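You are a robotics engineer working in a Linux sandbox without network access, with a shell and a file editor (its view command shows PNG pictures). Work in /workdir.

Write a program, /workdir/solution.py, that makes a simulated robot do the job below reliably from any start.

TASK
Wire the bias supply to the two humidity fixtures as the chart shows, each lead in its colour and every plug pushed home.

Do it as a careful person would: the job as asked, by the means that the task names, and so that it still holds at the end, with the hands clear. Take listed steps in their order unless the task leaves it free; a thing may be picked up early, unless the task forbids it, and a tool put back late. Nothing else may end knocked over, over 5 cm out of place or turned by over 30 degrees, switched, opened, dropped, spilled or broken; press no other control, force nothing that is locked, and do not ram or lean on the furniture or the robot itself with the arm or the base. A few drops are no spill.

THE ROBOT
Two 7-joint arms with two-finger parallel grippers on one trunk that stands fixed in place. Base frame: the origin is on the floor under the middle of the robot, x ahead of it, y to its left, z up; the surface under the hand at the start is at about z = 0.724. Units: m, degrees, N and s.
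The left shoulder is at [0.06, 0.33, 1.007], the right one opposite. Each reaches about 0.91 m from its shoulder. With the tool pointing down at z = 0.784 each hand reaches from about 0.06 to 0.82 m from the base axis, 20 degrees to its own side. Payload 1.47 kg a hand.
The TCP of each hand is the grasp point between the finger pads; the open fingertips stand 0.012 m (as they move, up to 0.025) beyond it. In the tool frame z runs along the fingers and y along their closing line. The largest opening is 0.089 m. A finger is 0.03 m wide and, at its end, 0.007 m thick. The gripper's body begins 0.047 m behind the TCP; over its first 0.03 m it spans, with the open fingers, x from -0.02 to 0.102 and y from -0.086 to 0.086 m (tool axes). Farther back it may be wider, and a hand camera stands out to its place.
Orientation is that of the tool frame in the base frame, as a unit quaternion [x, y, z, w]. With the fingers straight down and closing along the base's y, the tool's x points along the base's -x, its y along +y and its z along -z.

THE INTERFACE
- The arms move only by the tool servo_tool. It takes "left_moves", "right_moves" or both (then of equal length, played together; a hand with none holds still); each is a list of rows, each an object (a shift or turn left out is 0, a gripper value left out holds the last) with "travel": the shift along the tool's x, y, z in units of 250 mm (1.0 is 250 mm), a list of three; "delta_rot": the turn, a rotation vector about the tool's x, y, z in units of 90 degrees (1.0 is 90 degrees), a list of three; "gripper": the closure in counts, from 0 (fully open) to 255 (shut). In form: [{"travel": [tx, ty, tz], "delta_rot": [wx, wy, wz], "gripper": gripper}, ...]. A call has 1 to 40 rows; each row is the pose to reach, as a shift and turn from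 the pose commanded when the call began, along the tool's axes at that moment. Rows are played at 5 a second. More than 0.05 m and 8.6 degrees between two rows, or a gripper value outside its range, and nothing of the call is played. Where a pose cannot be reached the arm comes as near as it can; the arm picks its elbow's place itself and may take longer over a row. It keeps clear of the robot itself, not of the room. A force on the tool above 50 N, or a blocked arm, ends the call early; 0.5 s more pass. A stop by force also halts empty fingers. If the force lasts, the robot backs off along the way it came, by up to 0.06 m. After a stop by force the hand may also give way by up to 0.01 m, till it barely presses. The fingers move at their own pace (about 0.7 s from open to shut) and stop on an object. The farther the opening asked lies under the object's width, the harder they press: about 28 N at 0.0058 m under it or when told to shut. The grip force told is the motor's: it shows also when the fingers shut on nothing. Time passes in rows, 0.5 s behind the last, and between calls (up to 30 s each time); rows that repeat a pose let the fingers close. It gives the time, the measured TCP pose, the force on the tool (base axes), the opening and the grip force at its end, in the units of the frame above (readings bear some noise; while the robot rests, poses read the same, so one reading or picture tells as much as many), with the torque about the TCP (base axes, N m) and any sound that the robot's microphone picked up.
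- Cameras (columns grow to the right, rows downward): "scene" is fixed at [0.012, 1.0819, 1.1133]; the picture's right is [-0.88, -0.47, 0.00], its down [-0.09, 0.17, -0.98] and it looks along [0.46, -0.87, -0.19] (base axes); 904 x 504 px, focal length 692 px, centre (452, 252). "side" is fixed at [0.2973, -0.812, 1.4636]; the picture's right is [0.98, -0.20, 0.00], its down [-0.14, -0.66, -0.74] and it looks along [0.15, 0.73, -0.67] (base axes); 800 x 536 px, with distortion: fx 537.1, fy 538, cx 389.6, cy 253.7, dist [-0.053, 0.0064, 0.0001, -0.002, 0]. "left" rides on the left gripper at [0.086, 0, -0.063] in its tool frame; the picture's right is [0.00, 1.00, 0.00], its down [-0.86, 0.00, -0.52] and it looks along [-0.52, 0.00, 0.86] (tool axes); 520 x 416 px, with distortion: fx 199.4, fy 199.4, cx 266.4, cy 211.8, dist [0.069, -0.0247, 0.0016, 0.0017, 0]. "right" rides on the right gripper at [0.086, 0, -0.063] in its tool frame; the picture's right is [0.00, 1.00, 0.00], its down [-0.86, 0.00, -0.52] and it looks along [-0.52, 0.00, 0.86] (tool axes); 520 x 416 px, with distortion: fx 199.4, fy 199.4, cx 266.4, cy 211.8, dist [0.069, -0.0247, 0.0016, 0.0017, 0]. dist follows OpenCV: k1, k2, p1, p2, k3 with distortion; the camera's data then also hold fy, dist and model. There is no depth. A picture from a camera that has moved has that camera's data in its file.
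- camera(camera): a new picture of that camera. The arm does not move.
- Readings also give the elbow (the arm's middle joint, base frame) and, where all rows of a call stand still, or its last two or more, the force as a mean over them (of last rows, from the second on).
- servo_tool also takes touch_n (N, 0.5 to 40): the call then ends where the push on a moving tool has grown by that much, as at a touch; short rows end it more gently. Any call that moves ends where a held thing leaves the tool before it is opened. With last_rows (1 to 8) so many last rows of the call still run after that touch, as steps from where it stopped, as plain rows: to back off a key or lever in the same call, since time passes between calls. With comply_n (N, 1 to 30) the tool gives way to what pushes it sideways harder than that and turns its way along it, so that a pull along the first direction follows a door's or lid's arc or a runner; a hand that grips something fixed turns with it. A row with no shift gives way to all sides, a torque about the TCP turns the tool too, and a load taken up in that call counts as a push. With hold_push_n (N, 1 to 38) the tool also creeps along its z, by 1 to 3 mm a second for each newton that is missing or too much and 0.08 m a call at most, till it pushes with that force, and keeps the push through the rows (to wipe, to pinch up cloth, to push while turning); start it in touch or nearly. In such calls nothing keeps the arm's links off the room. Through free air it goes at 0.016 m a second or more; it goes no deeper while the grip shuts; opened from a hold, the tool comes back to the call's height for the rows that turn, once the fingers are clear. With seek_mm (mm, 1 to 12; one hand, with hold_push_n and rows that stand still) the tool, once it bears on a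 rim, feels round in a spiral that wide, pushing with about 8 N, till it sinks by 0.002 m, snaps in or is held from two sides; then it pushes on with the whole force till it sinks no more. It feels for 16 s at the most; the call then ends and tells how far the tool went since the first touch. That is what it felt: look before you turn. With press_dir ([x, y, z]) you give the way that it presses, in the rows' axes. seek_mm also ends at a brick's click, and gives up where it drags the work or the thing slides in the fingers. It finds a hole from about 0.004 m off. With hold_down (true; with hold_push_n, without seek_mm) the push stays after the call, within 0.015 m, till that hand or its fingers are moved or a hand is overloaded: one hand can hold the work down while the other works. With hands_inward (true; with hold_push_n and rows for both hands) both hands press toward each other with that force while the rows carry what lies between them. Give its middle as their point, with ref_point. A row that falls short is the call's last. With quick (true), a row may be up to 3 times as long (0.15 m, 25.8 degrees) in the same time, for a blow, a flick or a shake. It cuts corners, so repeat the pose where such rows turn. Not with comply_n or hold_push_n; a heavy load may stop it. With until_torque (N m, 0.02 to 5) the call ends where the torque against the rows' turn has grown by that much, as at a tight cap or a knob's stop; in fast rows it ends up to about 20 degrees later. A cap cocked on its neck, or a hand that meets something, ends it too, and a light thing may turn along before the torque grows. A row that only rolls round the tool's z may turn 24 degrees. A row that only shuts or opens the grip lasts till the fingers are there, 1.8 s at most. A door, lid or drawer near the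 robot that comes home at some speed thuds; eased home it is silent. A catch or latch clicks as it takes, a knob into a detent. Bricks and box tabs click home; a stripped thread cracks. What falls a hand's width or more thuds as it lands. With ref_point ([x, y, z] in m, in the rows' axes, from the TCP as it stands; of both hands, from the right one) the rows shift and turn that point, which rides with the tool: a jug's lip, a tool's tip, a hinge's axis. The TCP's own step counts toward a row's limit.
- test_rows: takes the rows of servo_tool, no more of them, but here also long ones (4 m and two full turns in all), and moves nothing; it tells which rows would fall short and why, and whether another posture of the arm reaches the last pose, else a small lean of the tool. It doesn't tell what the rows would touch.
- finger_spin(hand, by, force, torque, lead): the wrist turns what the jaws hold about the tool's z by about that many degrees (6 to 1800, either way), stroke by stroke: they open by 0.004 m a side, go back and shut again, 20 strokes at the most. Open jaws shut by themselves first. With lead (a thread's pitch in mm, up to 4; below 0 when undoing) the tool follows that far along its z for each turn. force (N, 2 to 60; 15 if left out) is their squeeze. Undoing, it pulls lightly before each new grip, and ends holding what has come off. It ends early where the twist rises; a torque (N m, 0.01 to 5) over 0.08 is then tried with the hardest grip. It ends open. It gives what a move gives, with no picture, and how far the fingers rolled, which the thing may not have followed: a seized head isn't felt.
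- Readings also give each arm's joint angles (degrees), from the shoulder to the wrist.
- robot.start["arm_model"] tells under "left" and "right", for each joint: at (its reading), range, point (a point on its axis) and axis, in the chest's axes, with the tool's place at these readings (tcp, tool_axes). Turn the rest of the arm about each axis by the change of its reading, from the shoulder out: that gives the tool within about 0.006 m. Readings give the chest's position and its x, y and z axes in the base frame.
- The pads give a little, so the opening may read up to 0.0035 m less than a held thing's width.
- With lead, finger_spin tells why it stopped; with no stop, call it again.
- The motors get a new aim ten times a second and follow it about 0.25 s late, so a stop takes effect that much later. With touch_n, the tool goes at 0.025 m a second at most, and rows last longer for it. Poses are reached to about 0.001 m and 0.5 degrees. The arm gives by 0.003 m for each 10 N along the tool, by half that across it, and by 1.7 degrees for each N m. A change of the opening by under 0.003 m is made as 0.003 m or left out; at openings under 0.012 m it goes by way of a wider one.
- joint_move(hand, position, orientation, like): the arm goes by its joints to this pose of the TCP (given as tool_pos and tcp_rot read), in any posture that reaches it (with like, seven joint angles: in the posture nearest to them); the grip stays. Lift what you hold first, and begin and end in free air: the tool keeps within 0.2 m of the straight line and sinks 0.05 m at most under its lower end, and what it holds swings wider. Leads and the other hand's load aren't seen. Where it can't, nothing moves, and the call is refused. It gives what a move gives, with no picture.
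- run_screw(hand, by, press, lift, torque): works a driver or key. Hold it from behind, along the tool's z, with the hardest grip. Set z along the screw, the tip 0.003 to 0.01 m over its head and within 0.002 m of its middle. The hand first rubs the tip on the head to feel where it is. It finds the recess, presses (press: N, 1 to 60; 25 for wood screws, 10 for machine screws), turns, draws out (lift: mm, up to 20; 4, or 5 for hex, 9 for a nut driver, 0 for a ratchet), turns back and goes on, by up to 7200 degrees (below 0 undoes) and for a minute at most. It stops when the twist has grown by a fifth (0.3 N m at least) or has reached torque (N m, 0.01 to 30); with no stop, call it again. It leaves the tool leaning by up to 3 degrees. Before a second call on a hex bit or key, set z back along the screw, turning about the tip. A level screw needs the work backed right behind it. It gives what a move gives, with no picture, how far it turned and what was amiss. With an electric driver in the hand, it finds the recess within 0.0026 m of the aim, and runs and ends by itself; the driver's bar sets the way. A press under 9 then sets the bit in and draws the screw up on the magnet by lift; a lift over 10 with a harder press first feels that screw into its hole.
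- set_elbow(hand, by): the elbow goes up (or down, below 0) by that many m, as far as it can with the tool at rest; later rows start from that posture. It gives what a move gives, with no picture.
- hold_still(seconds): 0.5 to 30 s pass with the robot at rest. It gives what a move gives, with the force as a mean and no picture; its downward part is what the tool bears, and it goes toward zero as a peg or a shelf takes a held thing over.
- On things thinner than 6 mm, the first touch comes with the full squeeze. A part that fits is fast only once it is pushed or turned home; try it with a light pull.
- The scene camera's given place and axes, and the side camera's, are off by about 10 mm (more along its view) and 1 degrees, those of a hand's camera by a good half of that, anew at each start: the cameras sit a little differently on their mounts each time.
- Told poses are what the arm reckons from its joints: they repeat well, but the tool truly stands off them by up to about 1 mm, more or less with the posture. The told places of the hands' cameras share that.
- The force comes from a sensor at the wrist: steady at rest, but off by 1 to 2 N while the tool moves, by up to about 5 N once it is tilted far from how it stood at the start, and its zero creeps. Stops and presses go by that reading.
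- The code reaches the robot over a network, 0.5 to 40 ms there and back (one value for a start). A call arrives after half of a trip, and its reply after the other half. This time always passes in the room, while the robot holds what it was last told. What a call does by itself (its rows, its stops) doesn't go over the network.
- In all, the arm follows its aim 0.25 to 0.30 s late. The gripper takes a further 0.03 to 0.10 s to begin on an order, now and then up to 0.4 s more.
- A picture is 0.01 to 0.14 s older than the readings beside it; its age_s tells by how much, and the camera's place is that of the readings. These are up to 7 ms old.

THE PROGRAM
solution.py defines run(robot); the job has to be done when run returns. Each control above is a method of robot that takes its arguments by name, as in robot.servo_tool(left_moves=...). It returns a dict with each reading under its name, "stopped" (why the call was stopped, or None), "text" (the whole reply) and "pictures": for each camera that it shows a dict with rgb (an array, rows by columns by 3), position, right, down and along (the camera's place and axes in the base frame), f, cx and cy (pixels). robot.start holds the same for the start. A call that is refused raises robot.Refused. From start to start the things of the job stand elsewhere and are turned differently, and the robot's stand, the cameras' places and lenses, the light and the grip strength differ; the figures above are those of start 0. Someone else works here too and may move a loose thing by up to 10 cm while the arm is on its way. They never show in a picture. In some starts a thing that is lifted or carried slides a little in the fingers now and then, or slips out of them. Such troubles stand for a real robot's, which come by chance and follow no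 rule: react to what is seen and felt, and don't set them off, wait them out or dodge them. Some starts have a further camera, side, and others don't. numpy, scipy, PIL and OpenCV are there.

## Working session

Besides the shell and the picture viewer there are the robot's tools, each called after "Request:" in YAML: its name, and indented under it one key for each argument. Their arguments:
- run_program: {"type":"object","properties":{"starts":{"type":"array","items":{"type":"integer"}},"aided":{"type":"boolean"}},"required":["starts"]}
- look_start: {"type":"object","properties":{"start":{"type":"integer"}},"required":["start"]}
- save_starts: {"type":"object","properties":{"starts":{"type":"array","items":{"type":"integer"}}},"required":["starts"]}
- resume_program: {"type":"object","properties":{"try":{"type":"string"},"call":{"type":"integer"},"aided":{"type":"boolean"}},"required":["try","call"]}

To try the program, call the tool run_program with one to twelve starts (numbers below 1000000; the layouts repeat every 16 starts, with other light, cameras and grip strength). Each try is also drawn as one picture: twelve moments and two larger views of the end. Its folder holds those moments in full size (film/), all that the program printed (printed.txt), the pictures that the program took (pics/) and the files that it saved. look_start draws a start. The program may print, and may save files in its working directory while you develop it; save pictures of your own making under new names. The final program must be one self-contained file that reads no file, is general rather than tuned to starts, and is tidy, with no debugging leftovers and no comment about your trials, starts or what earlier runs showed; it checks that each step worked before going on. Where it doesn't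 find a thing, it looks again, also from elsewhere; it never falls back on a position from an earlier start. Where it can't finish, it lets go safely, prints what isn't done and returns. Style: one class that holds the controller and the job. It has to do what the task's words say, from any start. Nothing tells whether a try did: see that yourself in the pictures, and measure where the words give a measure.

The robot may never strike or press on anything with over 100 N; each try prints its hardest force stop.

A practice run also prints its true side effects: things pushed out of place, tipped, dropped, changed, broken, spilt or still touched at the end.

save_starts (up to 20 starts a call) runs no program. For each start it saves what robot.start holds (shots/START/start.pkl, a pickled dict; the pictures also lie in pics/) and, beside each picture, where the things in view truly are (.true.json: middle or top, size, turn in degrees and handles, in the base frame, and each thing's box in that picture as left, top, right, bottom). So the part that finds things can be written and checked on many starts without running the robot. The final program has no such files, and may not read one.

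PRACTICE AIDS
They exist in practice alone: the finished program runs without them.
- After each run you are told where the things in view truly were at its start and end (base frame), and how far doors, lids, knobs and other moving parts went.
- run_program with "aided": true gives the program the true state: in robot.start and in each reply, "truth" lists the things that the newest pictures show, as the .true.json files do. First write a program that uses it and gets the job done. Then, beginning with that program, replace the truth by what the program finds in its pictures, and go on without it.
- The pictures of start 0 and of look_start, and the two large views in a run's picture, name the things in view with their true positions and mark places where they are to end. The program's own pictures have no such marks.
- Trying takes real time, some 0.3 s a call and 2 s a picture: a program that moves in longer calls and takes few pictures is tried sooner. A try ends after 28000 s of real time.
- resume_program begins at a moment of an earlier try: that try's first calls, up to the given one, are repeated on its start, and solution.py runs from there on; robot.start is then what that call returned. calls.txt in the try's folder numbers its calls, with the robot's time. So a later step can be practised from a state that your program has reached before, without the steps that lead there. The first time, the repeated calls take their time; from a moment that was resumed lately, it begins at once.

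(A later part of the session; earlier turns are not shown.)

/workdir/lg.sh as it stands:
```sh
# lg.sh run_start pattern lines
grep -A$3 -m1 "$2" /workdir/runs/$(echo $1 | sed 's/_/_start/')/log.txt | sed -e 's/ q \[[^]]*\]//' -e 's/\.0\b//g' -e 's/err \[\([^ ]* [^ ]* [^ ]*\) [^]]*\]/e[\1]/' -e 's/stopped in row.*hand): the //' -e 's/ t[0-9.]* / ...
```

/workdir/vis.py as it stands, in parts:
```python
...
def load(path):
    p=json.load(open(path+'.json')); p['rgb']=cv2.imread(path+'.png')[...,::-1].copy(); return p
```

```bash
cd /workdir && python sm.py 025 | cut -c1-420
```

```text
== 025_start13324
red>A1 S28:1(-47,375,-30)c0 pull S29:1(-47,375,-30)c0 pull S30:1(-47,375,-30)c0 pull S31:1(-47,375,-30)c0 S32:A1(-17,423,-30)c0 PICKFAIL S33:1(-47,375,-30)c0 pull S34:1(-47,375,-30)c0 S35:A1(-19,423,-30)c0 PICKFAIL S36:1(-47,374,-30)c0 pull S37:1(-47,374,-30)c0 S38:A1(-18,423,-30)c0 pull S39:A1(-18,423,-30)c0 PICKFAIL S40:1(-47,374,-30)c0 pull S41:1(-47,375,-30)c0 S42:A1(-19,423,-30)c0 pull S43:A1(-18,423,-30)c0 PICK
yel>3 S55:B1(-83,-267,-8)c109 pull S56:3(-154,-255,0)c54 pull S57:B1(-227,-251,8)c4 PICKFAIL S58:3(-265,-270,24)c69 home S60:B1(-203,-160,-102)c1 home True
END 16 real 1443.683 866.8 pulls 17 grip 28 outs 15
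== 025_start14349
red>7 S27:7(-51,-26,-10)c0 pull S28:7(-52,-26,-6)c0 pull S29:7(-179,-62,-12)c1733 pull S31:B3(-176,-76,-12)c0 home S33:7(-207,-253,-116)c26 home True
yel>A3 S38:5(-52,209,10)c456 pull S40:A3(-62,264,10)c106 pull S41:5(-163,211,0)c164 pull S42:A3(-225,264,4)c0 home S43:5(-211,188,-94)c48 home True
yel>3 S47:B1(-120,-287,28)c64 pull S48:B1(-179,-328,30)c0 home S50:3(-79,-311,-70)c86 pull S51:3(-137,-315,-100)c74 pull S52:3(-170,-294,-116)c56 pull S53:3(-185,-280,-126)c37 PICKFAIL S54:3(-184,-280,-126)c26 pull S55:3(-195,-237,48)c0 stuck PUTDOWN S57:3(-215,-99,8)c0 stuck PUTDOWN S59:3(-211,-101,-2)c0 HOIST <#582 pop> home S61:3(-193,-113,-26)c0 stuck PUTDOWN S63:3(-229,-73,0)c0 stuck PUTDOWN S66:3(-215,-85,-12)c
CHECK unseated 77 3 1.0
CHECK unseated 79 6 1.0
CHECK pressed 3 True
CHECK pressed 6 False
blu>A4 LOST:6:86 S86:6(-12,-54,0)c272 HOIST <#815 pop> home LOST:6:92 S92:6(-12,-54,0)c291 HOIST <#853 pop> home LOST:6:98 S98:6(-12,-54,0)c300 nopull LOST:6:104 S104:6(-12,-54,0)c293 nopull LOST:6:110 S110:6(-12,-54,0)c279 nopull LOST:6:116 S116:6(-12,-54,0)c306 nopull LOST:6:122 S122:6(-12,-54,0)c287 nopull False
CHECK unseated 123 5 1.0
CHECK unseated 123 7 0.97
CHECK unseated 125 3 1.0
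CHECK unseated 125 4 1.0
CHECK pressed 5 True
CHECK pressed 7 True
CHECK pressed 3 True
CHECK pressed 4 True
blu>A4 LOST:6:132 S132:6(-12,-54,0)c269 HOIST <#1036 pop> home LOST:6:138 S138:6(-12,-54,0)c249 HOIST <#1073 pop> home LOST:6:144 S144:6(-12,-54,0)c254 nopull LOST:6:150 S150:6(-12,-54,0)c270 nopull LOST:6:156 S156:6(-12,-54,0)c261 nopull LOST:6:162 S162:6(-12,-54,0)c257 nopull LOST:6:168 S168:6(-12,-54,0)c272 nopull False
CHECK unseated 169 5 1.0
CHECK unseated 169 7 0.97
CHECK unseated 171 3 0.99
CHECK unseated 171 4 1.0
CHECK pressed 5 True
CHECK pressed 7 True
CHECK pressed 3 True
CHECK pressed 4 True
END 15 real 4664.232 2218.2 pulls 14 grip 27 outs 0
== 025_start15374
yel>3 S34:B1(-136,-274,24)c0 home S36:3(-155,-166,70)c6 <#302 stopped in row 2 (left hand): the held thing left the tool; the commanded pose is now the> PUTDOWN S37:3(-156,-157,78)c32 home True
CHECK unseated 46 B1 1.0
CHECK unseated 46 B2 0.99
CHECK unseated 46 B3 0.95
CHECK pressed B1 True
CHECK pressed B2 True
CHECK pressed B3 True
END 16 real 1413.370 777.1 pulls 6 grip 28 outs 0
== 025_start16399
yel>3 S45:B1(-95,-280,12)c64 pull S46:B1(-207,-318,12)c0 home S47:3(-156,-237,28)c12 PUTDOWN S48:3(-155,-234,28)c6 PUTDOWN S49:3(-156,-233,28)c8 HOIST <#457 pop> home S52:3(-181,-112,122)c40 pull S53:3(-191,-110,122)c23 home True
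END 16 real 1643.312 928.2 pulls 8 grip 24 outs 0
== 025_start20012
yel>3 S41:B1(-82,-266,-8)c102 pull S43:3(-154,-255,0)c4 pull S44:B1(-227,-254,12)c0 PICKFAIL S45:3(-265,-268,12)c9 home S47:B1(-202,-163,-106)c1 home True
END 16 real 1325.524 774.8 pulls 8 grip 28 outs 0
== 025_start20029
red>7 S27:7(-51,-26,-10)c0 pull S28:7(-53,-26,-6)c0 pull S29:7(-178,-62,-12)c232 pull S30:7(-220,-107,-34)c0 home S31:B3(-171,-88,-34)c0 home True
yel>A3 S34:5(-52,209,10)c497 pull S35:5(-65,205,12)c0 pull S36:5(-66,204,14)c0 pull S37:A3(-61,264,10)c57 pull S38:A3(-225,244,10)c0 home S39:5(-171,172,-52)c152 pull S40:5(-236,211,-96)c0 home True
END 16 real 1642.871 916.7 pulls 11 grip 28 outs 0
== 025_start20046
yel>A3 S25:5(-59,243,2)c0 pull S26:A3(-161,286,-6)c0 home S27:5(-179,234,-20)c31 PICKFAIL S28:5(-173,231,-34)c19 pull S30:5(-214,222,-92)c0 home True
END 16 real 1336.187 764.4 pulls 7 grip 26 outs 0
== 025_start20063
END 16 real 1387.631 801.3 pulls 7 grip 28 outs 0
== 025_start30000
END 16 real 1314.829 807.3 pulls 8 grip 28 outs 1
== 025_start30004
bla>A2 LOST:2:33 S33:2(-116,133,16)c156 pull S34:2(-183,110,12)c0 home S35:A2(-123,198,58)c0 home True
red>A1 S39:A1(-139,407,-26)c0 home S40:1(-180,308,-90)c0 PUTDOWN S41:1(-200,210,-48)c0 missed missed home True
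bla>8 S49:8(-52,-318,-10)c0 home S50:B4(-49,-386,-54)c0 nopull HOIST <#398 pop> home S52:B4(-215,-242,-72)c21 pull S53:B4(-212,-149,-80)c0 home True
blu>4 S54:4(-35,-173,18)c0 pull S56:B2(-35,-231,-10)c1177 pull S58:4(-43,-167,34)c0 pull S60:B2(-49,-239,-18)c236 pull S61:4(-151,-176,-2)c0 pull S62:B2(-258,-192,-76)c0 home S63:4(-162,-168,66)c21 missed stuck PUTDOWN S66:4(-198,-134,34)c0 home True
CHECK unseated 69 4 1.0
CHECK pressed 4 True
END 16 real 2149.769 1141.6 pulls 9 grip 28 outs 0
== 025_start30026
END 16 real 1257.706 760.0 pulls 7 grip 28 outs 0
== 025_start4099
red>A1 S24:1(-30,378,6)c0 home S25:A1(-48,377,54)c0 pull S26:A1(-114,341,60)c0 missed home True
yel>A3 S30:5(-153,214,12)c9 pull S31:A3(-178,258,24)c67 pull S32:A3(-211,237,12)c0 missed stuck PUTDOWN S35:5(-192,187,-4)c0 home S36:A3(-184,267,96)c49 pull S37:A3(-193,179,86)c0 home True
blu>4 S49:B2(-94,-109,-6)c74 pull S50:4(-215,-90,-14)c652 pull S51:4(-252,-71,-32)c59 PICKFAIL S52:B2(-216,-59,-2)c7 PICKFAIL S53:4(-254,-73,-30)c69 pull S54:4(-240,-15,-28)c0 home S55:B2(-202,-74,-76)c0 stuck PUTDOWN S57:B2(-179,-107,-28)c0 missed stuck PUTDOWN S60:B2(-200,-94,-18)c0 missed missed missed stuck PUTDOWN S65:B2(-202,-93,-12)c0 HOIST <#555 pop> home S66:B2(-192,-137,-134)c0 missed stuck PUTDOWN S69:B2(-
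END 16 real 2335.138 1201.9 pulls 11 grip 28 outs 0
```

```bash
cd /workdir && python sm.py 025_13324 | head -2 | cut -c400-1500; sh lg.sh 025_13324 "SEEN 28" 22 220; grep -B8 -m1 "SEEN 28" runs/025_start13324/log.txt | cut -c1-230; python sm.py 025_14349 | sed -n 4p | cut -c380-1500;  python sm.py 025_4099 | sed -n 4p | cut -c380-1500
```

```text
1(-18,423,-30)c0 PICKFAIL S44:1(-47,374,-30)c0 pull S45:1(-46,374,-30)c0 S46:A1(-17,422,-30)c0 pull S47:A1(-18,423,-30)c0 PICKFAIL False
SEEN 28 red->1 at [-47, 375] -30 crowd 0 cord 51
PULL ('left', 1, 0.06, '[-82 394.7 25 -30]', '[-65 37.5]') 0.1
  #199 l [-82 394.7 75 -30 0 0] e[39.2 -16.2 67.1] gap 20.4/0 F [-0.2, 1.1, 0]   OUT
  #200 l [-30 374.7 150 0 -20 0] e[-1.5 -0.2 -1] gap 88.8/0 F [-0.4, 1, 0.3]   
  #202 view 29 left
  found [('d', -47, 375, -30, 1.54), ('d', -18, 423, -30, 1.51)]
SEEN 29 red->1 at [-47, 375] -30 crowd 0 cord 51
PULL ('left', 1, 0.06, '[-105.8 408.7 25 -29]', '[-65 37.5]') 0.1
  #203 l [-105.8 408.7 75 -29 0 0] e[58 -27.1 67] gap 20.9/0 F [-0.3, 1.2, 0.1]   OUT
  #204 l [-30 374.7 150 0 -20 0] e[0.4 -0.5 -0.1] gap 88.8/0 F [-0.3, 1.2, 0]   
  #206 view 30 left
  found [('d', -47, 375, -30, 1.55), ('d', -18, 422, -30, 1.5)]
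SEEN 30 red->1 at [-47, 375] -30 crowd 0 cord 51
PULL ('left', 1, 0.06, '[-131.2 420.7 25 -27]', '[-65 37.5]') 0.1
  #207 l [-131.2 420.7 75 -27 0 0] e[75 -36.4 66.7] gap 21.1/0 F [-0.1, 1.2, 0.1]   OUT
  #208 l [-30 374.7 150 0 -20 0] e[0.5 0.3 -0.2] gap 88.8/0 F [-0.2, 0.9, 0]   
  #210 view 31 left
  found [('d', -47, 375, -30, 1.56), ('d', -19, 423, -30, 1.52)]
SEEN 31 red->1 at [-47, 375] -30 crowd 0 cord 51
  #211 l [-30 423.2 150 0 -20 0] e[-0.4 -1.4 0] gap 88.8/0 F [-0.1, 0.9, -0.4]   
  #213 view 32 left
  found [('d', -46, 375, -30, 1.53), ('d', -17, 423, -30, 1.52)]
SEEN 32 red->A1 at [-17, 423] -30 crowd 0 cord 51
  #194 t309.4 l [-19.0 -18.0 62.2 0.0 0.0 0.0] err [-1.0 -0.4 0.1 -0.3 -0.1 0.0] gap 21.1/0 F [-0.3, 1.1, 0.0] q [-127, -70, 141, 46, 38, 74, -147]   
PUSH home
RESULT A3 True
CONNECT red->A1 at [-18.0, 423.0] -30
  #195 t312.8 l [-19.0 -18.0 115.0 0.0 0.0 0.0] err [-0.9 -0.9 0.3 -0.3 -0.1 0.0] gap 21.1/0 F [-0.2, 1.0, 0.2] q [-128, -67, 140, 42, 37, 80, -146]   
  #196 t316.1 l [-30.0 375.7 150.0 0.0 -20.0 0.0] err [-1.0 -1.9 -1.2 0.1 -0.1 0.0] gap 88.8/0 F [-0.0, 1.0, 0.1] q [-162, -27, 162, 96, 12, 78, -175]   
  #198 view 28 left
  found [('d', -47, 375, -30, 1.55), ('d', -18, 422, -30, 1.52)]
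SEEN 28 red->1 at [-47.0, 375.0] -30 crowd 0 cord 51
3,0)c0 stuck PUTDOWN S66:3(-215,-85,-12)c0 stuck PUTDOWN S68:3(-212,-73,-4)c0 HOIST <#675 pop> missed stuck PUTDOWN S72:3(-189,-99,-142)c26 stuck PUTDOWN S74:B1(-244,-148,112)c0 home S75:3(-192,-69,48)c0 missed home True
137,-134)c0 missed stuck PUTDOWN S69:B2(-193,-95,-28)c0 home True
```

```bash
cd /workdir && cat src/f_free.py; cat src/dev_job.py
```

```text
    # ------------------------------------------------------------------ freeing a plug

    def under_wiring(self, xy, margin=0.0):
        """Whether a spot lies within the bow of a wired lead, or less than `margin` before it."""
        return any(plug.home and plug.mate.home and in_bow(plug, xy + [margin, 0])
                   for plug in self.plugs[::2])

    def trapped(self, plug):
        """Whether a plug has to be drawn from under the wiring before its lead is begun."""
        return not plug.home and not plug.mate.home and self.under_wiring(plug.xy)

    def holds_on(self, top, clutter, plug, cord):
        """Places to take a cord, with their costs; a hold far back brings the mate along."""
        best = 0.125 if self.trapped(plug.mate) else 0.012
        for k in range(1, len(cord) - 2):
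            xy, yaw = cord[k, :2], wrap(cord[k - 1:k + 3, 2].mean())
            if on_bench(xy - [0.035, 0.02]):
                cost = (0.4 * abs(k * CORD_STEP - best) + 0.3 * max(0.0, xy[0] + 0.17)
                        + 0.08 * self.under_wiring(xy)
                        + 0.002 * self.crowding(top, clutter, xy, yaw)
                        + 0.002 * self.crowding(top, clutter, xy, yaw, across=12)
                        + 0.06 * sum(np.linalg.norm(xy - spot) < 0.025 for spot in plug.holds))
                yield cost, xy, yaw

    def shifts_for(self, top, clutter, plug):
        """Ways to draw a plug into the open, with their costs."""
        for yaw, way in grid(range(-180, 180, 12), np.arange(0.03, 0.21, 0.015)):
            shift = way * heading(plug.yaw + yaw)
            xy = plug.xy + shift
            if -0.245 < xy[0] < -0.11 and -0.39 < xy[1] < 0.43:
                path = np.linspace(plug.xy, xy, 12)[3:]
                cost = (0.4 * way + 0.15 * self.under_wiring(xy, 0.025)
                        + 0.0003 * self.crowding(top, clutter, xy, plug.yaw, (-35, 25), 26)
                        + 0.0005 * self.crowding(top, clutter, xy, plug.yaw, (-30, 20), 13)
                        + 0.05 * sum(cdist(path, [other.xy]).min() < 0.02
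                                     for other in self.others(plug))
                        + 0.05 * (not self.can_reach(plug, xy)))
                if self.trapped(plug.mate):
                    cost += 0.06 * self.under_wiring(plug.mate.xy + 0.85 * shift, 0.015)
                yield cost, shift

    def plan_pull(self, top, clutter, plug, cord):
        """Chooses where to take a plug's cord, with which hand, and which way to draw it."""
        options, best = [], None
        for (cost, xy, yaw), (more, shift) in product(self.holds_on(top, clutter, plug, cord),
                                                      self.shifts_for(top, clutter, plug)):
            length = np.linalg.norm(xy - plug.xy)
            straight = (xy - plug.xy) @ shift / np.linalg.norm(shift)
            strain = np.linalg.norm(xy + shift - plug.mate.xy) + length - 0.03 - CORD_LENGTH
            if straight > -0.2 * length and xy[0] + shift[0] > -0.39:
                brink = length > 0.07 and plug.mate.xy[0] + shift[0] < -0.29
                cost += more + 1.5 * (length - straight) + 2 * max(strain, 0) + 0.1 * brink
                options.append((cost, xy, yaw, shift))
        for cost, xy, yaw, shift in sorted(options, key=lambda option: option[0])[:600]:
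            for (hand, sense), flip in product(STANCES, (0, -180, 180)):
                arm = self.arms[hand]
                total = cost + 0.02 * arm.resting + 0.04 * (sense != arm.sense) + 0.05 * (flip != 0)
                poses = [pose_at(spot, FINGERTIP, yaw + flip) for spot in (xy, xy + shift)]
                if (best is None or total < best.cost) and all(
                        self.hand_fits(pose[:2], pose[3])
                        and self.reach_margin(hand, sense, pose, 12) > 0 for pose in poses):
                    best = SimpleNamespace(cost=total, hand=hand, sense=sense, hold=poses[0],
                                           shift=shift)
        return best

    def pull(self, plug, plan):
        """Draws a plug into the open by its cord, gently enough to leave the wiring in place."""
        hand, arm, xy = plan.hand, self.arms[plan.hand], plan.hold[:2]
        self.take_hand(hand, plan.sense)
        plug.holds.append(xy)
        yaw = self.within_reach(hand, plan.hold)[3]
        if not self.lower_on(hand, pose_at(xy, FINGERTIP, yaw), -0.002):
            return
        on_boot = np.linalg.norm(xy - plug.xy) < 0.045
        if 0.001 < self.grip(hand, 0.0) < (0.013 if on_boot else 0.0058):
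            end = self.within_reach(hand, pose_at(xy + plan.shift, FINGERTIP + 0.018, yaw))
            self.move(hand, arm.aim + 0.008 * UP)
            if not self.move(hand, pose_at(xy + 0.1 * plan.shift, end[2], yaw), end, touch_n=4):
                back = xy - arm.aim[:2]
                self.move(hand, arm.aim + pose_at(0.03 * back / max(np.linalg.norm(back), 0.03), 0))
            moved = arm.aim[:2] - xy
            if self.trapped(plug.mate):
                plug.mate.xy = plug.mate.xy + 0.7 * moved
            plug.xy = plug.xy + moved
        self.grip(hand, OPEN_GAP)

    def hoist(self, plug):
        """Unplugs a lead's wired end, lifts the lead clear and lays its loose end in the open.

        The second time, it also draws the lead away, in case that is hooked round another.
        """
        hand, grasp = self.grip_at_jack(plug)
        if grasp is None:
            return
        self.move(hand, self.arms[hand].aim - 0.03 * AHEAD, step=0.006)
        plug.home = not self.heard("pop")
        if plug.home:
            self.grip(hand, OPEN_GAP)
            return

        def above(x, y, z):
            return self.within_reach(hand, pose_at((x, y), z, pitch=grasp[4]))

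        spot, y = self.free_spot(plug.mate, 0.18), plug.xy[1]
        way = [above(-0.09, y, CARRY_Z), above(spot[0] + 0.07, spot[1], HOIST_Z)]
        if plug.mate.hoists > 1:
            away = plug.mate.xy[1] + 0.25 * np.sign(plug.mate.jack - plug.jack)
            way.insert(1, above(-0.27, np.clip(away, -0.24, 0.24), HOIST_Z - 0.02))
        free = self.move(hand, *way, touch_n=5)
        plug.wary = plug.mate.wary = not free
        if free:
            plug.mate.xy = spot
        if self.holds_plug(hand):
            self.move(hand, above(-0.13, y, 0.22 if free else CARRY_Z), above(-0.05, y, CARRY_Z),
                      **{**self.pace(plug), "step": 0.015})
        if not self.holds_plug(hand) or not self.insert(hand, plug, grasp):
            self.put_aside(hand, plug, grasp)
    def nm(s,p): return f"{p.colour}->{JACKS[p.jack]} at {np.round(p.xy*1000).tolist()} {p.yaw:.0f}"
    def wire_lead(s,l):
        if l[0].home and l[1].home: return
        log('CONNECT',s.nm(l[0])); super().wire_lead(l); log('RESULT',JACKS[l[0].jack],l[0].home and l[1].home)
    def find_plugs(s,top):
        pl=super().find_plugs(top); log('  found',[(p.colour[-1],*np.round(p.xy*1000).astype(int).tolist(),int(p.yaw),round(float(p.score),2)) for p in pl]); return pl
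    def find_again(s,p):
        t=super().find_again(p)
        if not p.in_view: log(f'LOST:{JACKS[p.jack]}:{s.n-1}')
        return t
    def clutter(s,top,plug,cord):
        c=super().clutter(top,plug,cord)
        im=np.clip(top.rgb*150,0,255).astype(np.uint8)[...,::-1].copy(); b=im.copy(); b[c>0]=(b[c>0]//2)+np.array([127,0,127],np.uint8)
        C=lambda p:np.int32(np.round((p-top.corner)*1000))[:,::-1].copy()
        cv2.polylines(b,[C(cord[:,:2])],False,(0,255,0),1)
        cv2.polylines(b,[C(place(np.array([(-22,-20),(-22,20),(6,20),(6,0),(28,0),(6,0),(6,-20)])*.001,plug.xy,plug.yaw))],True,(0,255,0),1)
        cv2.imwrite(f'c{s.n-1:03d}.png',b[::-1,::-1][60:360,110:410])
        pickle.dump((s.plugs,s.arms),open(f's{s.n-1:03d}.pkl','wb'))
        log('SEEN',s.n-1,s.nm(plug),'crowd',round(float(s.crowding(top,c,plug.xy-HOLD*heading(plug.yaw),plug.yaw))),'cord',len(cord))
        return c
    def plan_pull(s,top,*a):
        t=time.time(); p=super().plan_pull(top,*a); log('PULL',p and (p.hand,p.sense,round(float(p.cost),2),mm(p.hold[:4]),mm(p.shift)),round(time.time()-t,1))
        if p:
            f=f'c{s.n-1:03d}.png'; b=cv2.imread(f); C=lambda q:(np.array([519-110,399-60])-np.int32(np.round((q-top.corner)*1000))[:,::-1]).astype(np.int32)
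            cv2.polylines(b,[C(place(np.array([(-14,-18),(-14,18),(14,18),(14,-18)])*.001,p.hold[:2],p.hold[3])),C(np.array([p.hold[:2],p.hold[:2]+p.shift]))],True,(255,255,255),1); cv2.imwrite(f,b)
        return p
    def pick(s,hand,*a):
        r=super().pick(hand,*a); log('PICK',hand,s.arms[hand].sense,a[1:],None if r is None else round(r[2],4)); return r
    def push(s,hand,*a):
        r=super().push(hand,*a)
        if r!='home': s.shoot(hand)
        log('PUSH',r); return r
    def put_down(s,*a):
        log('PUTDOWN'); return super().put_down(*a)
    def hoist(s,*a):
        log('HOIST'); return super().hoist(*a)
    def press_home(s,p):
        super().press_home(p); log('CHECK pressed',JACKS[p.jack],p.home)
    def seated(s,top,p):
        r=super().seated(top,p); log('INFO seated' if r else 'CHECK unseated',s.n-1,JACKS[p.jack],round(float(s.filled(top,p)),2)); return r
def run(robot):
    j=Dev(robot); t=time.time()
    try:
        j.run()
    except Exception:
        import traceback; log(traceback.format_exc()); print(traceback.format_exc()[-400:])
    log('END',sum(p.home for p in j.plugs),'real',time.time()-t,'sim',j.reply['time'])
```

```bash
cd /workdir && grep -n "OUT" runs/025_start13324/log.txt | cut -c1-200 | head -5; awk '/CONNECT red->A1/{n++} n==2' runs/025_start13324/log.txt | head -24 | sed -e 's/\.0\b//g' -e 's/gap [^ ]* F \[[^]]*\]//' | cut -c1-180; echo; grep "OUT" runs/0{17,19,21,22,25}_*/log.txt | grep -v 13324 | sed -e 's/\.0\b//g' -e 's/gap [^ ]* F \[[^]]*\]//' | cut -c6-220
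```

```text
218:  #199 t319.7 l [-82.0 394.7 75.0 -30.0 0.0 0.0] err [39.2 -16.2 67.1 23.7 -15.5 0.5] gap 20.4/0 F [-0.2, 1.1, 0.0] q [-172, -21, 175, 105, 3, 69, -175]   OUT
224:  #203 t323.5 l [-105.8 408.7 75.0 -29.0 0.0 0.0] err [58.0 -27.1 67.0 22.9 -15.3 0.2] gap 20.9/0 F [-0.3, 1.2, 0.1] q [-172, -20, 175, 107, 3, 69, -176]   OUT
230:  #207 t327.1 l [-131.2 420.7 75.0 -27.0 0.0 0.0] err [75.0 -36.4 66.7 21.0 -15.0 0.8] gap 21.1/0 F [-0.1, 1.2, 0.1] q [-171, -18, 175, 109, 3, 68, -175]   OUT
239:  #214 t333.5 l [-24.4 426.5 75.0 -30.0 0.0 0.0] err [-5.4 -5.0 75.0 30.4 -19.7 0.5] gap 20.9/0 F [-0.2, 1.1, -0.3] q [-176, -25, 173, 98, 5, 77, -175]   OUT
246:  #218 t337.3 l [-155.1 436.2 75.0 -32.0 0.0 0.0] err [97.8 -49.7 68.1 25.9 -15.7 0.7] gap 20.9/0 F [-0.2, 1.1, 0.0] q [-172, -18, 175, 109, 3, 68, -176]   OUT
CONNECT red->A1 at [-18, 423] -30
  #464 t739.2 l [-30 374.7 150 0 -20 0] err [0.2 0.4 -0.5 -0.2 -0.1 -0.1]  q [-49, 54, 73, 94, -40, 90, -140]   
  #466 view 65 left
  found [('d', -47, 375, -30, 1.55), ('d', -17, 422, -30, 1.5)]
SEEN 65 red->1 at [-47, 375] -30 crowd 0 cord 51
PULL ('left', 1, 0.06, '[-81.5 394.7 25 -30]', '[-65 37.5]') 0.1
  #467 t743.6 l [-81.5 394.7 75 -30 0 0] err [0.5 0.3 0.2 -0.2 0.1 0.2]  q [-72, 54, 81, 129, -64, 62, -154]   
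  #468 t746.4 l [-81.5 394.7 23 -30 0 0] err [0.4 -0.1 3 -0.2 0.1 0.1]  q [-68, 57, 73, 129, -71, 58, -151]  stopped in row 2 (left hand): the force on the tool changed by as much 
  #469 t747.2 l [-81.1 394.6 26.5 -30.2 0.1 0.1] err [-0.2 0 -0.5 0 0 0]  q [-68, 57, 73, 129, -71, 58, -151]   
  #470 t748.5 l [-81.2 394.6 26.4 -30.2 0.1 0.1] err [-0.1 0 -0.3 0 0 0]  q [-68, 57, 73, 129, -71, 58, -151]   
  #471 t749.3 l [-81.2 394.6 34.4 -30.2 0.1 0.1] err [-0.6 0.4 -0.3 0 0 0]  q [-68, 56, 75, 129, -70, 58, -152]   
  #472 t753 l [-146.4 432.2 43 -30 0 0] err [0 -0.4 0.5 0.1 -0.1 -0.1]  q [-86, 52, 82, 143, -70, 56, -153]   
  #473 t754.1 l [-146.4 432 43.2 -30 -0 -0] err [0.1 0 0.3 0.1 -0.1 -0.1]  q [-86, 52, 82, 143, -70, 56, -153]   
  #474 t757.6 l [-146.4 432 115 -30 -0 -0] err [0 0.5 0.5 0.2 -0.1 -0.1]  q [-94, 51, 98, 143, -59, 64, -158]   
  #475 t759.5 l [-81.8 412 150 0 -20 0] err [0.9 0.2 0 0.2 -0.1 0]  q [-63, 47, 78, 109, -37, 84, -141]   
  #477 view 66 left
  found [('d', -92, 400, -8, 1.54), ('d', -17, 423, -24, 1.44)]
SEEN 66 red->1 at [-92, 400] -8 crowd 0 cord 51
  #478 t762.3 l [-99.7 400.8 75 -8 0 0] err [-0.4 0.2 -0.6 -0.1 -0.3 0]  q [-74, 45, 80, 134, -58, 55, -135]   
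  #479 t765.2 l [-99.7 400.8 26.5 -8 0 0] err [-0.4 0.4 -0.4 -0.1 0.1 -0.2]  q [-68, 48, 70, 134, -66, 50, -131]  stopped in row 2 (left hand): the force on the tool changed by as 
  #480 t766 l [-100.1 401.2 26.6 -8.1 0.1 -0.2] err [0.8 -0.7 -0.4 0 0 0]  q [-68, 48, 70, 133, -65, 50, -131]   
  #481 t767.1 l [-99.9 400.9 26.5 -8.1 0.1 -0.2] err [0.7 -0.5 -0.3 0 0 0]  q [-68, 48, 70, 133, -65, 50, -131]   
PICK left 1 (0, np.False_) 0.0262
  #482 t772.3 l [-46 126 130 0 0 0] err [0.9 0.2 -2.2 0.3 -0.2 0.4]  q [-16, 50, 62, 92, -47, 68, -115]   

017_start113/log.txt:  #380 t616.4 r [-70 -180.9 150 0 -20 0] err [-2.6 34.4 0.9 -1 0.1 -0.7]  q [-168, -27, 175, 95, 4, 78, -176]   OUT
019_start206/log.txt:  #154 t227.1 l [-331.2 259.7 115 -2 0.1 0] err [0.4 -0.2 -72.1 0.1 0.2 0]  q [-85, 82, 91, 168, -88, 83, -102]   OUT
019_start208/log.txt:  #192 t316.7 r [-200 212.6 150 23.3 -20 0] err [-18.8 67.4 0.2 7 9.1 0.4]  q [69, 81, -96, 36, 88, 112, 175]   OUT
019_start208/log.txt:  #206 t345.7 r [-200 213.1 150 23.3 -20 0] err [-4.3 -10.4 -0.1 -0.7 0.2 -0.1]  q [62, 81, -98, 35, 90, 121, 176]   OUT
019_start208/log.txt:  #398 t689.4 r [-16.5 18 115 0 0 0] err [-0.9 0.5 -27 0.2 0 0.2]  q [47, 87, -92, 43, 90, 94, 176]   OUT
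021_start232/log.txt:  #343 t563.6 r [-46 -90 152.3 0 0 0] err [-268.9 -23.2 -118.3 5.9 -0.1 0.2]  q [-90, 77, 93, 168, -84, 77, -97]   OUT
021_start233/log.txt:  #111 t144.1 r [-271.8 -274.4 43 23 0 0] err [16.1 24.6 0.2 -0.1 -0.3 0.2]  q [-124, 69, 96, 168, -79, 71, -151]   OUT
021_start233/log.txt:  #123 t163.5 r [-273 -274.8 43 20 0 0] err [17.1 23.2 0.1 0.1 -0.2 0.3]  q [-125, 67, 97, 168, -78, 69, -149]   OUT
021_start233/log.txt:  #130 t175.9 r [-271.7 -249.1 75 20 0 0] err [-0.4 0.1 8.8 -0.2 0 0.1]  q [-159, 42, 140, 175, -36, 46, -175]   OUT
021_start234/log.txt:  #361 t602.1 r [-256.5 -310.2 43 6 0 0] err [6.8 8.3 0.1 -0 -0.2 -0]  q [-141, 60, 93, 168, -80, 62, -152]   OUT
021_start234/log.txt:  #375 t627.9 l [-371 -233 43 10 0 0] err [73.6 15.6 0.2 -0.1 0.1 0.2]  q [54, 72, 48, 52, -48, 72, -87]   OUT
021_start234/log.txt:  #391 t656.6 l [-380 -241.6 43 10 0 0] err [81.4 29.2 0.5 0 -0 0]  q [52, 71, 48, 56, -49, 70, -86]   OUT
021_start234/log.txt:  #407 t688 l [-355.6 -234.7 43 1 0 0] err [56.8 20.4 0.6 0.1 0.1 -0.1]  q [53, 71, 47, 55, -48, 70, -96]   OUT
021_start234/log.txt:  #421 t714.4 r [-260.8 -278.7 43 3 0 0] err [17.3 5.3 -0 -0 0.1 0]  q [-134, 61, 93, 168, -81, 62, -142]   OUT
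021_start240/log.txt:  #196 t333.4 r [-200 203.5 150 21.8 -20 0] err [-1.5 -6.8 1.6 -0.5 0.3 -0.1]  q [63, 78, -88, 38, 79, 117, 175]   OUT
022_start208/log.txt:  #184 t294.1 r [-212 255.1 150 27.5 -16 0] err [-3.3 -10.2 1.4 -0.6 0.5 0.1]  q [66, 81, -97, 35, 89, 117, 175]   OUT
025_start30000/log.txt:  #287 t468.3 r [-6 15.9 68.6 0 1.8 0] err [-13.5 1.9 -6 0.3 -2 -0.2]  q [47, 88, -90, 44, 89, 92, 175]   OUT
```

```bash
cd /workdir && ls runs/025_start14349 | grep -v "^[cs][0-9]" | head -20; ls runs/025_start14349 | grep "07[0-9]"; cat src/dev_base.py; grep -A22 -m1 "CHECK unseated 79" runs/025_start14349/log.txt | grep -v INFO | sed -e 's/\.0\b//g' -e 's/ q \[[^]]*\]//' | cut -c1-200;  grep -B8 -m1 "CHECK pressed 6" runs/025_start14349/log.txt | sed -e 's/\.0\b//g' -e 's/ q \[[^]]*\]//' | cut -c1-200
```

```text
calls.txt
film
film.png
log.txt
pics
printed.txt
solution.py
v000.pkl
v001.pkl
v002.pkl
v003.pkl
v004.pkl
v005.pkl
v006.pkl
v007.pkl
v008.pkl
v009.pkl
v010.pkl
v011.pkl
v012.pkl
c072.png
c074.png
c075.png
s072.pkl
s074.pkl
s075.pkl
v070.pkl
v071.pkl
v072.pkl
v073.pkl
v074.pkl
v075.pkl
v076.pkl
v077.pkl
v078.pkl
v079.pkl

import pickle, time, os
LOG=open('log.txt','w')
np.set_printoptions(suppress=True,linewidth=200,precision=4)
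def log(*a): print(*a,file=LOG,flush=True)
def mm(p): return '['+' '.join(f'{v:.1f}' for v in np.r_[np.array(p[:3])*1000,p[3:]])+']'
class Dev(BiasWiring):
    n=0; calls=0
    def move(s,hand,*poses,**kw):
        ok=super().move(hand,*poses,**kw); r=s.reply; s.calls+=1
        log(f"  #{s.calls} t{r['time']} {hand[0]} {mm(poses[-1])} err {mm(s.measured(hand)-poses[-1])} gap {s.gap(hand)*1000:.1f}/{r[hand+'_finger_force']:.0f} F {np.round(s.force(hand),1).tolist()} q {np.round(r[hand+'_joint angles']).astype(int).tolist()}",r.get('heard',''),(r['stopped'] or '')[:90],'OUT' if 'out of reach' in r['text'] else '')
        return ok
    def rest(s,hand,sense):
        o=super().rest(hand,sense); r=s.reply; s.calls+=1
        log(f"  #{s.calls} t{r['time']} rest {hand} {sense} q {np.round(r[hand+'_joint angles']).astype(int).tolist()}"); return o
    def shoot(s,hand):
        v=super().shoot(hand); a=s.arms[hand]; s.calls+=2
        d=dict(vars(v)); d['rgb']=v.rgb.astype(np.uint8); d['cal']=(a.mount,a.origin,a.yaw); d['jacks']=a.jacks
        pickle.dump(d,open(f'v{s.n:03d}.pkl','wb')); log(f'  #{s.calls} view {s.n} {hand}'); s.n+=1
        return v
    def adjust(s,hand,views):
        pre=[len(v.pairs) for v in views]
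        ok=super().adjust(hand,views); a=s.arms[hand]
        log('adjust',hand,ok,pre,[len(v.pairs) for v in views],'mount',mm(a.mount[:3]),'origin',mm(a.origin),round(a.yaw,2))
        return ok
CHECK unseated 79 6 1
  #775 t1590.7 r [-20 -265 150 0 5 0] err [-0.3 0.5 1 -0 0.1 0.2] gap 88.8/0 F [-0, 1.1, 0.5]   
  #777 view 80 right
  #778 t1595 r [-30 54 113 0 0 0] err [-0.3 -1.4 -0.6 -0 0.1 0.1] gap 20.9/0 F [-0, 1.1, 0.3]   
  #779 t1598.3 r [-30 54 63 0 0 0] err [-0.1 -0.6 -0.9 -0 -0 0] gap 20.9/0 F [-0.2, 1, 0.7]   
  #780 t1599.5 r [-30.1 53.9 62.7 -0 0 0] err [-0.2 -0.1 -0.6 0.1 0 0.1] gap 12/28 F [-0.9, 2.1, 0.2]   
  #781 t1600.5 r [-24.1 53.9 64.8 -0 0.6 0] err [-6.1 0.5 -2.3 0.1 -1.1 -0.3] gap 12/28 F [-15.5, -1.3, 2.4]   
  #782 t1601.4 r [-18.1 52.5 67.7 -0 1.2 0] err [-11.9 1.8 -5.2 0.3 -2.2 -0.2] gap 12/28 F [-25.4, -1.5, 1.4]   
  #783 t1602.4 r [-12.1 51.1 70.2 -0 1.8 0] err [-14.6 3.5 -7.9 0.2 -2.8 -0.5] gap 12/28 F [-32.2, -2.2, 0.1]   
  #784 t1603.1 r [-26.2 53.9 62.7 -0 0 0] err [-0.7 0.3 -0.6 0.3 -0.5 0.1] gap 12/28 F [-2.2, 2.6, 0]   
  #785 t1604.3 r [-26.2 53.9 62.7 -0 0 0] err [0.3 0 0.2 -0.3 -0 0] gap 20.9/0 F [0.3, 0.9, 0.6]   
CHECK pressed 3 True
  #786 t1607 r [-26.2 53.9 115 -0 0 0] err [-0.2 0.4 0.2 -0.1 -0 0] gap 20.9/0 F [-0.1, 0.8, 0.3]   
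  #787 t1608.3 r [-30 -54 113 0 0 0] err [0.4 -0.6 -0.2 -0 -0 -0.1] gap 20.9/0 F [-0.1, 0.8, 0.4]   
  #788 t1610.9 r [-30 -54 63 0 0 0] err [0.7 0.2 7.9 0.1 -0.1 -0.1] gap 20.9/0 F [-0.2, 1, 1.6]  stopped in row 2 (right hand): the force on the tool changed by as much as was asked; the  
  #789 t1611.7 r [-29.3 -53.7 71.4 0.1 -0.1 -0.1] err [-0 -0.2 -0.3 0 0 0] gap 20.9/0 F [-0.5, 1.1, 1.2]   
  #790 t1612.7 r [-29.3 -53.8 71.3 0.1 -0.1 -0.1] err [-0 -0 -0.1 0 0.1 -0] gap 20.9/0 F [-0.4, 1, 1]   
  #784 t1603.1 r [-26.2 53.9 62.7 -0 0 0] err [-0.7 0.3 -0.6 0.3 -0.5 0.1] gap 12/28 F [-2.2, 2.6, 0]   
  #785 t1604.3 r [-26.2 53.9 62.7 -0 0 0] err [0.3 0 0.2 -0.3 -0 0] gap 20.9/0 F [0.3, 0.9, 0.6]   
CHECK pressed 3 True
  #786 t1607 r [-26.2 53.9 115 -0 0 0] err [-0.2 0.4 0.2 -0.1 -0 0] gap 20.9/0 F [-0.1, 0.8, 0.3]   
  #787 t1608.3 r [-30 -54 113 0 0 0] err [0.4 -0.6 -0.2 -0 -0 -0.1] gap 20.9/0 F [-0.1, 0.8, 0.4]   
  #788 t1610.9 r [-30 -54 63 0 0 0] err [0.7 0.2 7.9 0.1 -0.1 -0.1] gap 20.9/0 F [-0.2, 1, 1.6]  stopped in row 2 (right hand): the force on the tool changed by as much as was asked; the  
  #789 t1611.7 r [-29.3 -53.7 71.4 0.1 -0.1 -0.1] err [-0 -0.2 -0.3 0 0 0] gap 20.9/0 F [-0.5, 1.1, 1.2]   
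  #790 t1612.7 r [-29.3 -53.8 71.3 0.1 -0.1 -0.1] err [-0 -0 -0.1 0 0.1 -0] gap 20.9/0 F [-0.4, 1, 1]   
CHECK pressed 6 False
```

```bash
cd /workdir && cat > vv.py <<'EOF'
import sys,pickle,numpy as np
from PIL import Image, ImageDraw
ims=[]
for a in sys.argv[1:]:
    r,ns=a.split(':')
    for n in ns.split(','):
        d=pickle.load(open(f"runs/{r.replace('_','_start')}/v{int(n):03d}.pkl",'rb'))
        im=Image.fromarray(d['rgb']).rotate(180).crop((80,90,440,380)).resize((540,435),Image.LANCZOS)
        ImageDraw.Draw(im).text((2,2),f'{r} {n}',fill=(0,255,0)); ims.append(np.array(im))
while len(ims)%3: ims.append(ims[0]*0)
Image.fromarray(np.vstack([np.hstack(ims[i:i+3]) for i in range(0,len(ims),3)])).save('vv.png')
EOF
python vv.py 025_14349:56,57,62,77,79,123 025_15374:46 025_4099:56,57
```

```text
(no output)
```

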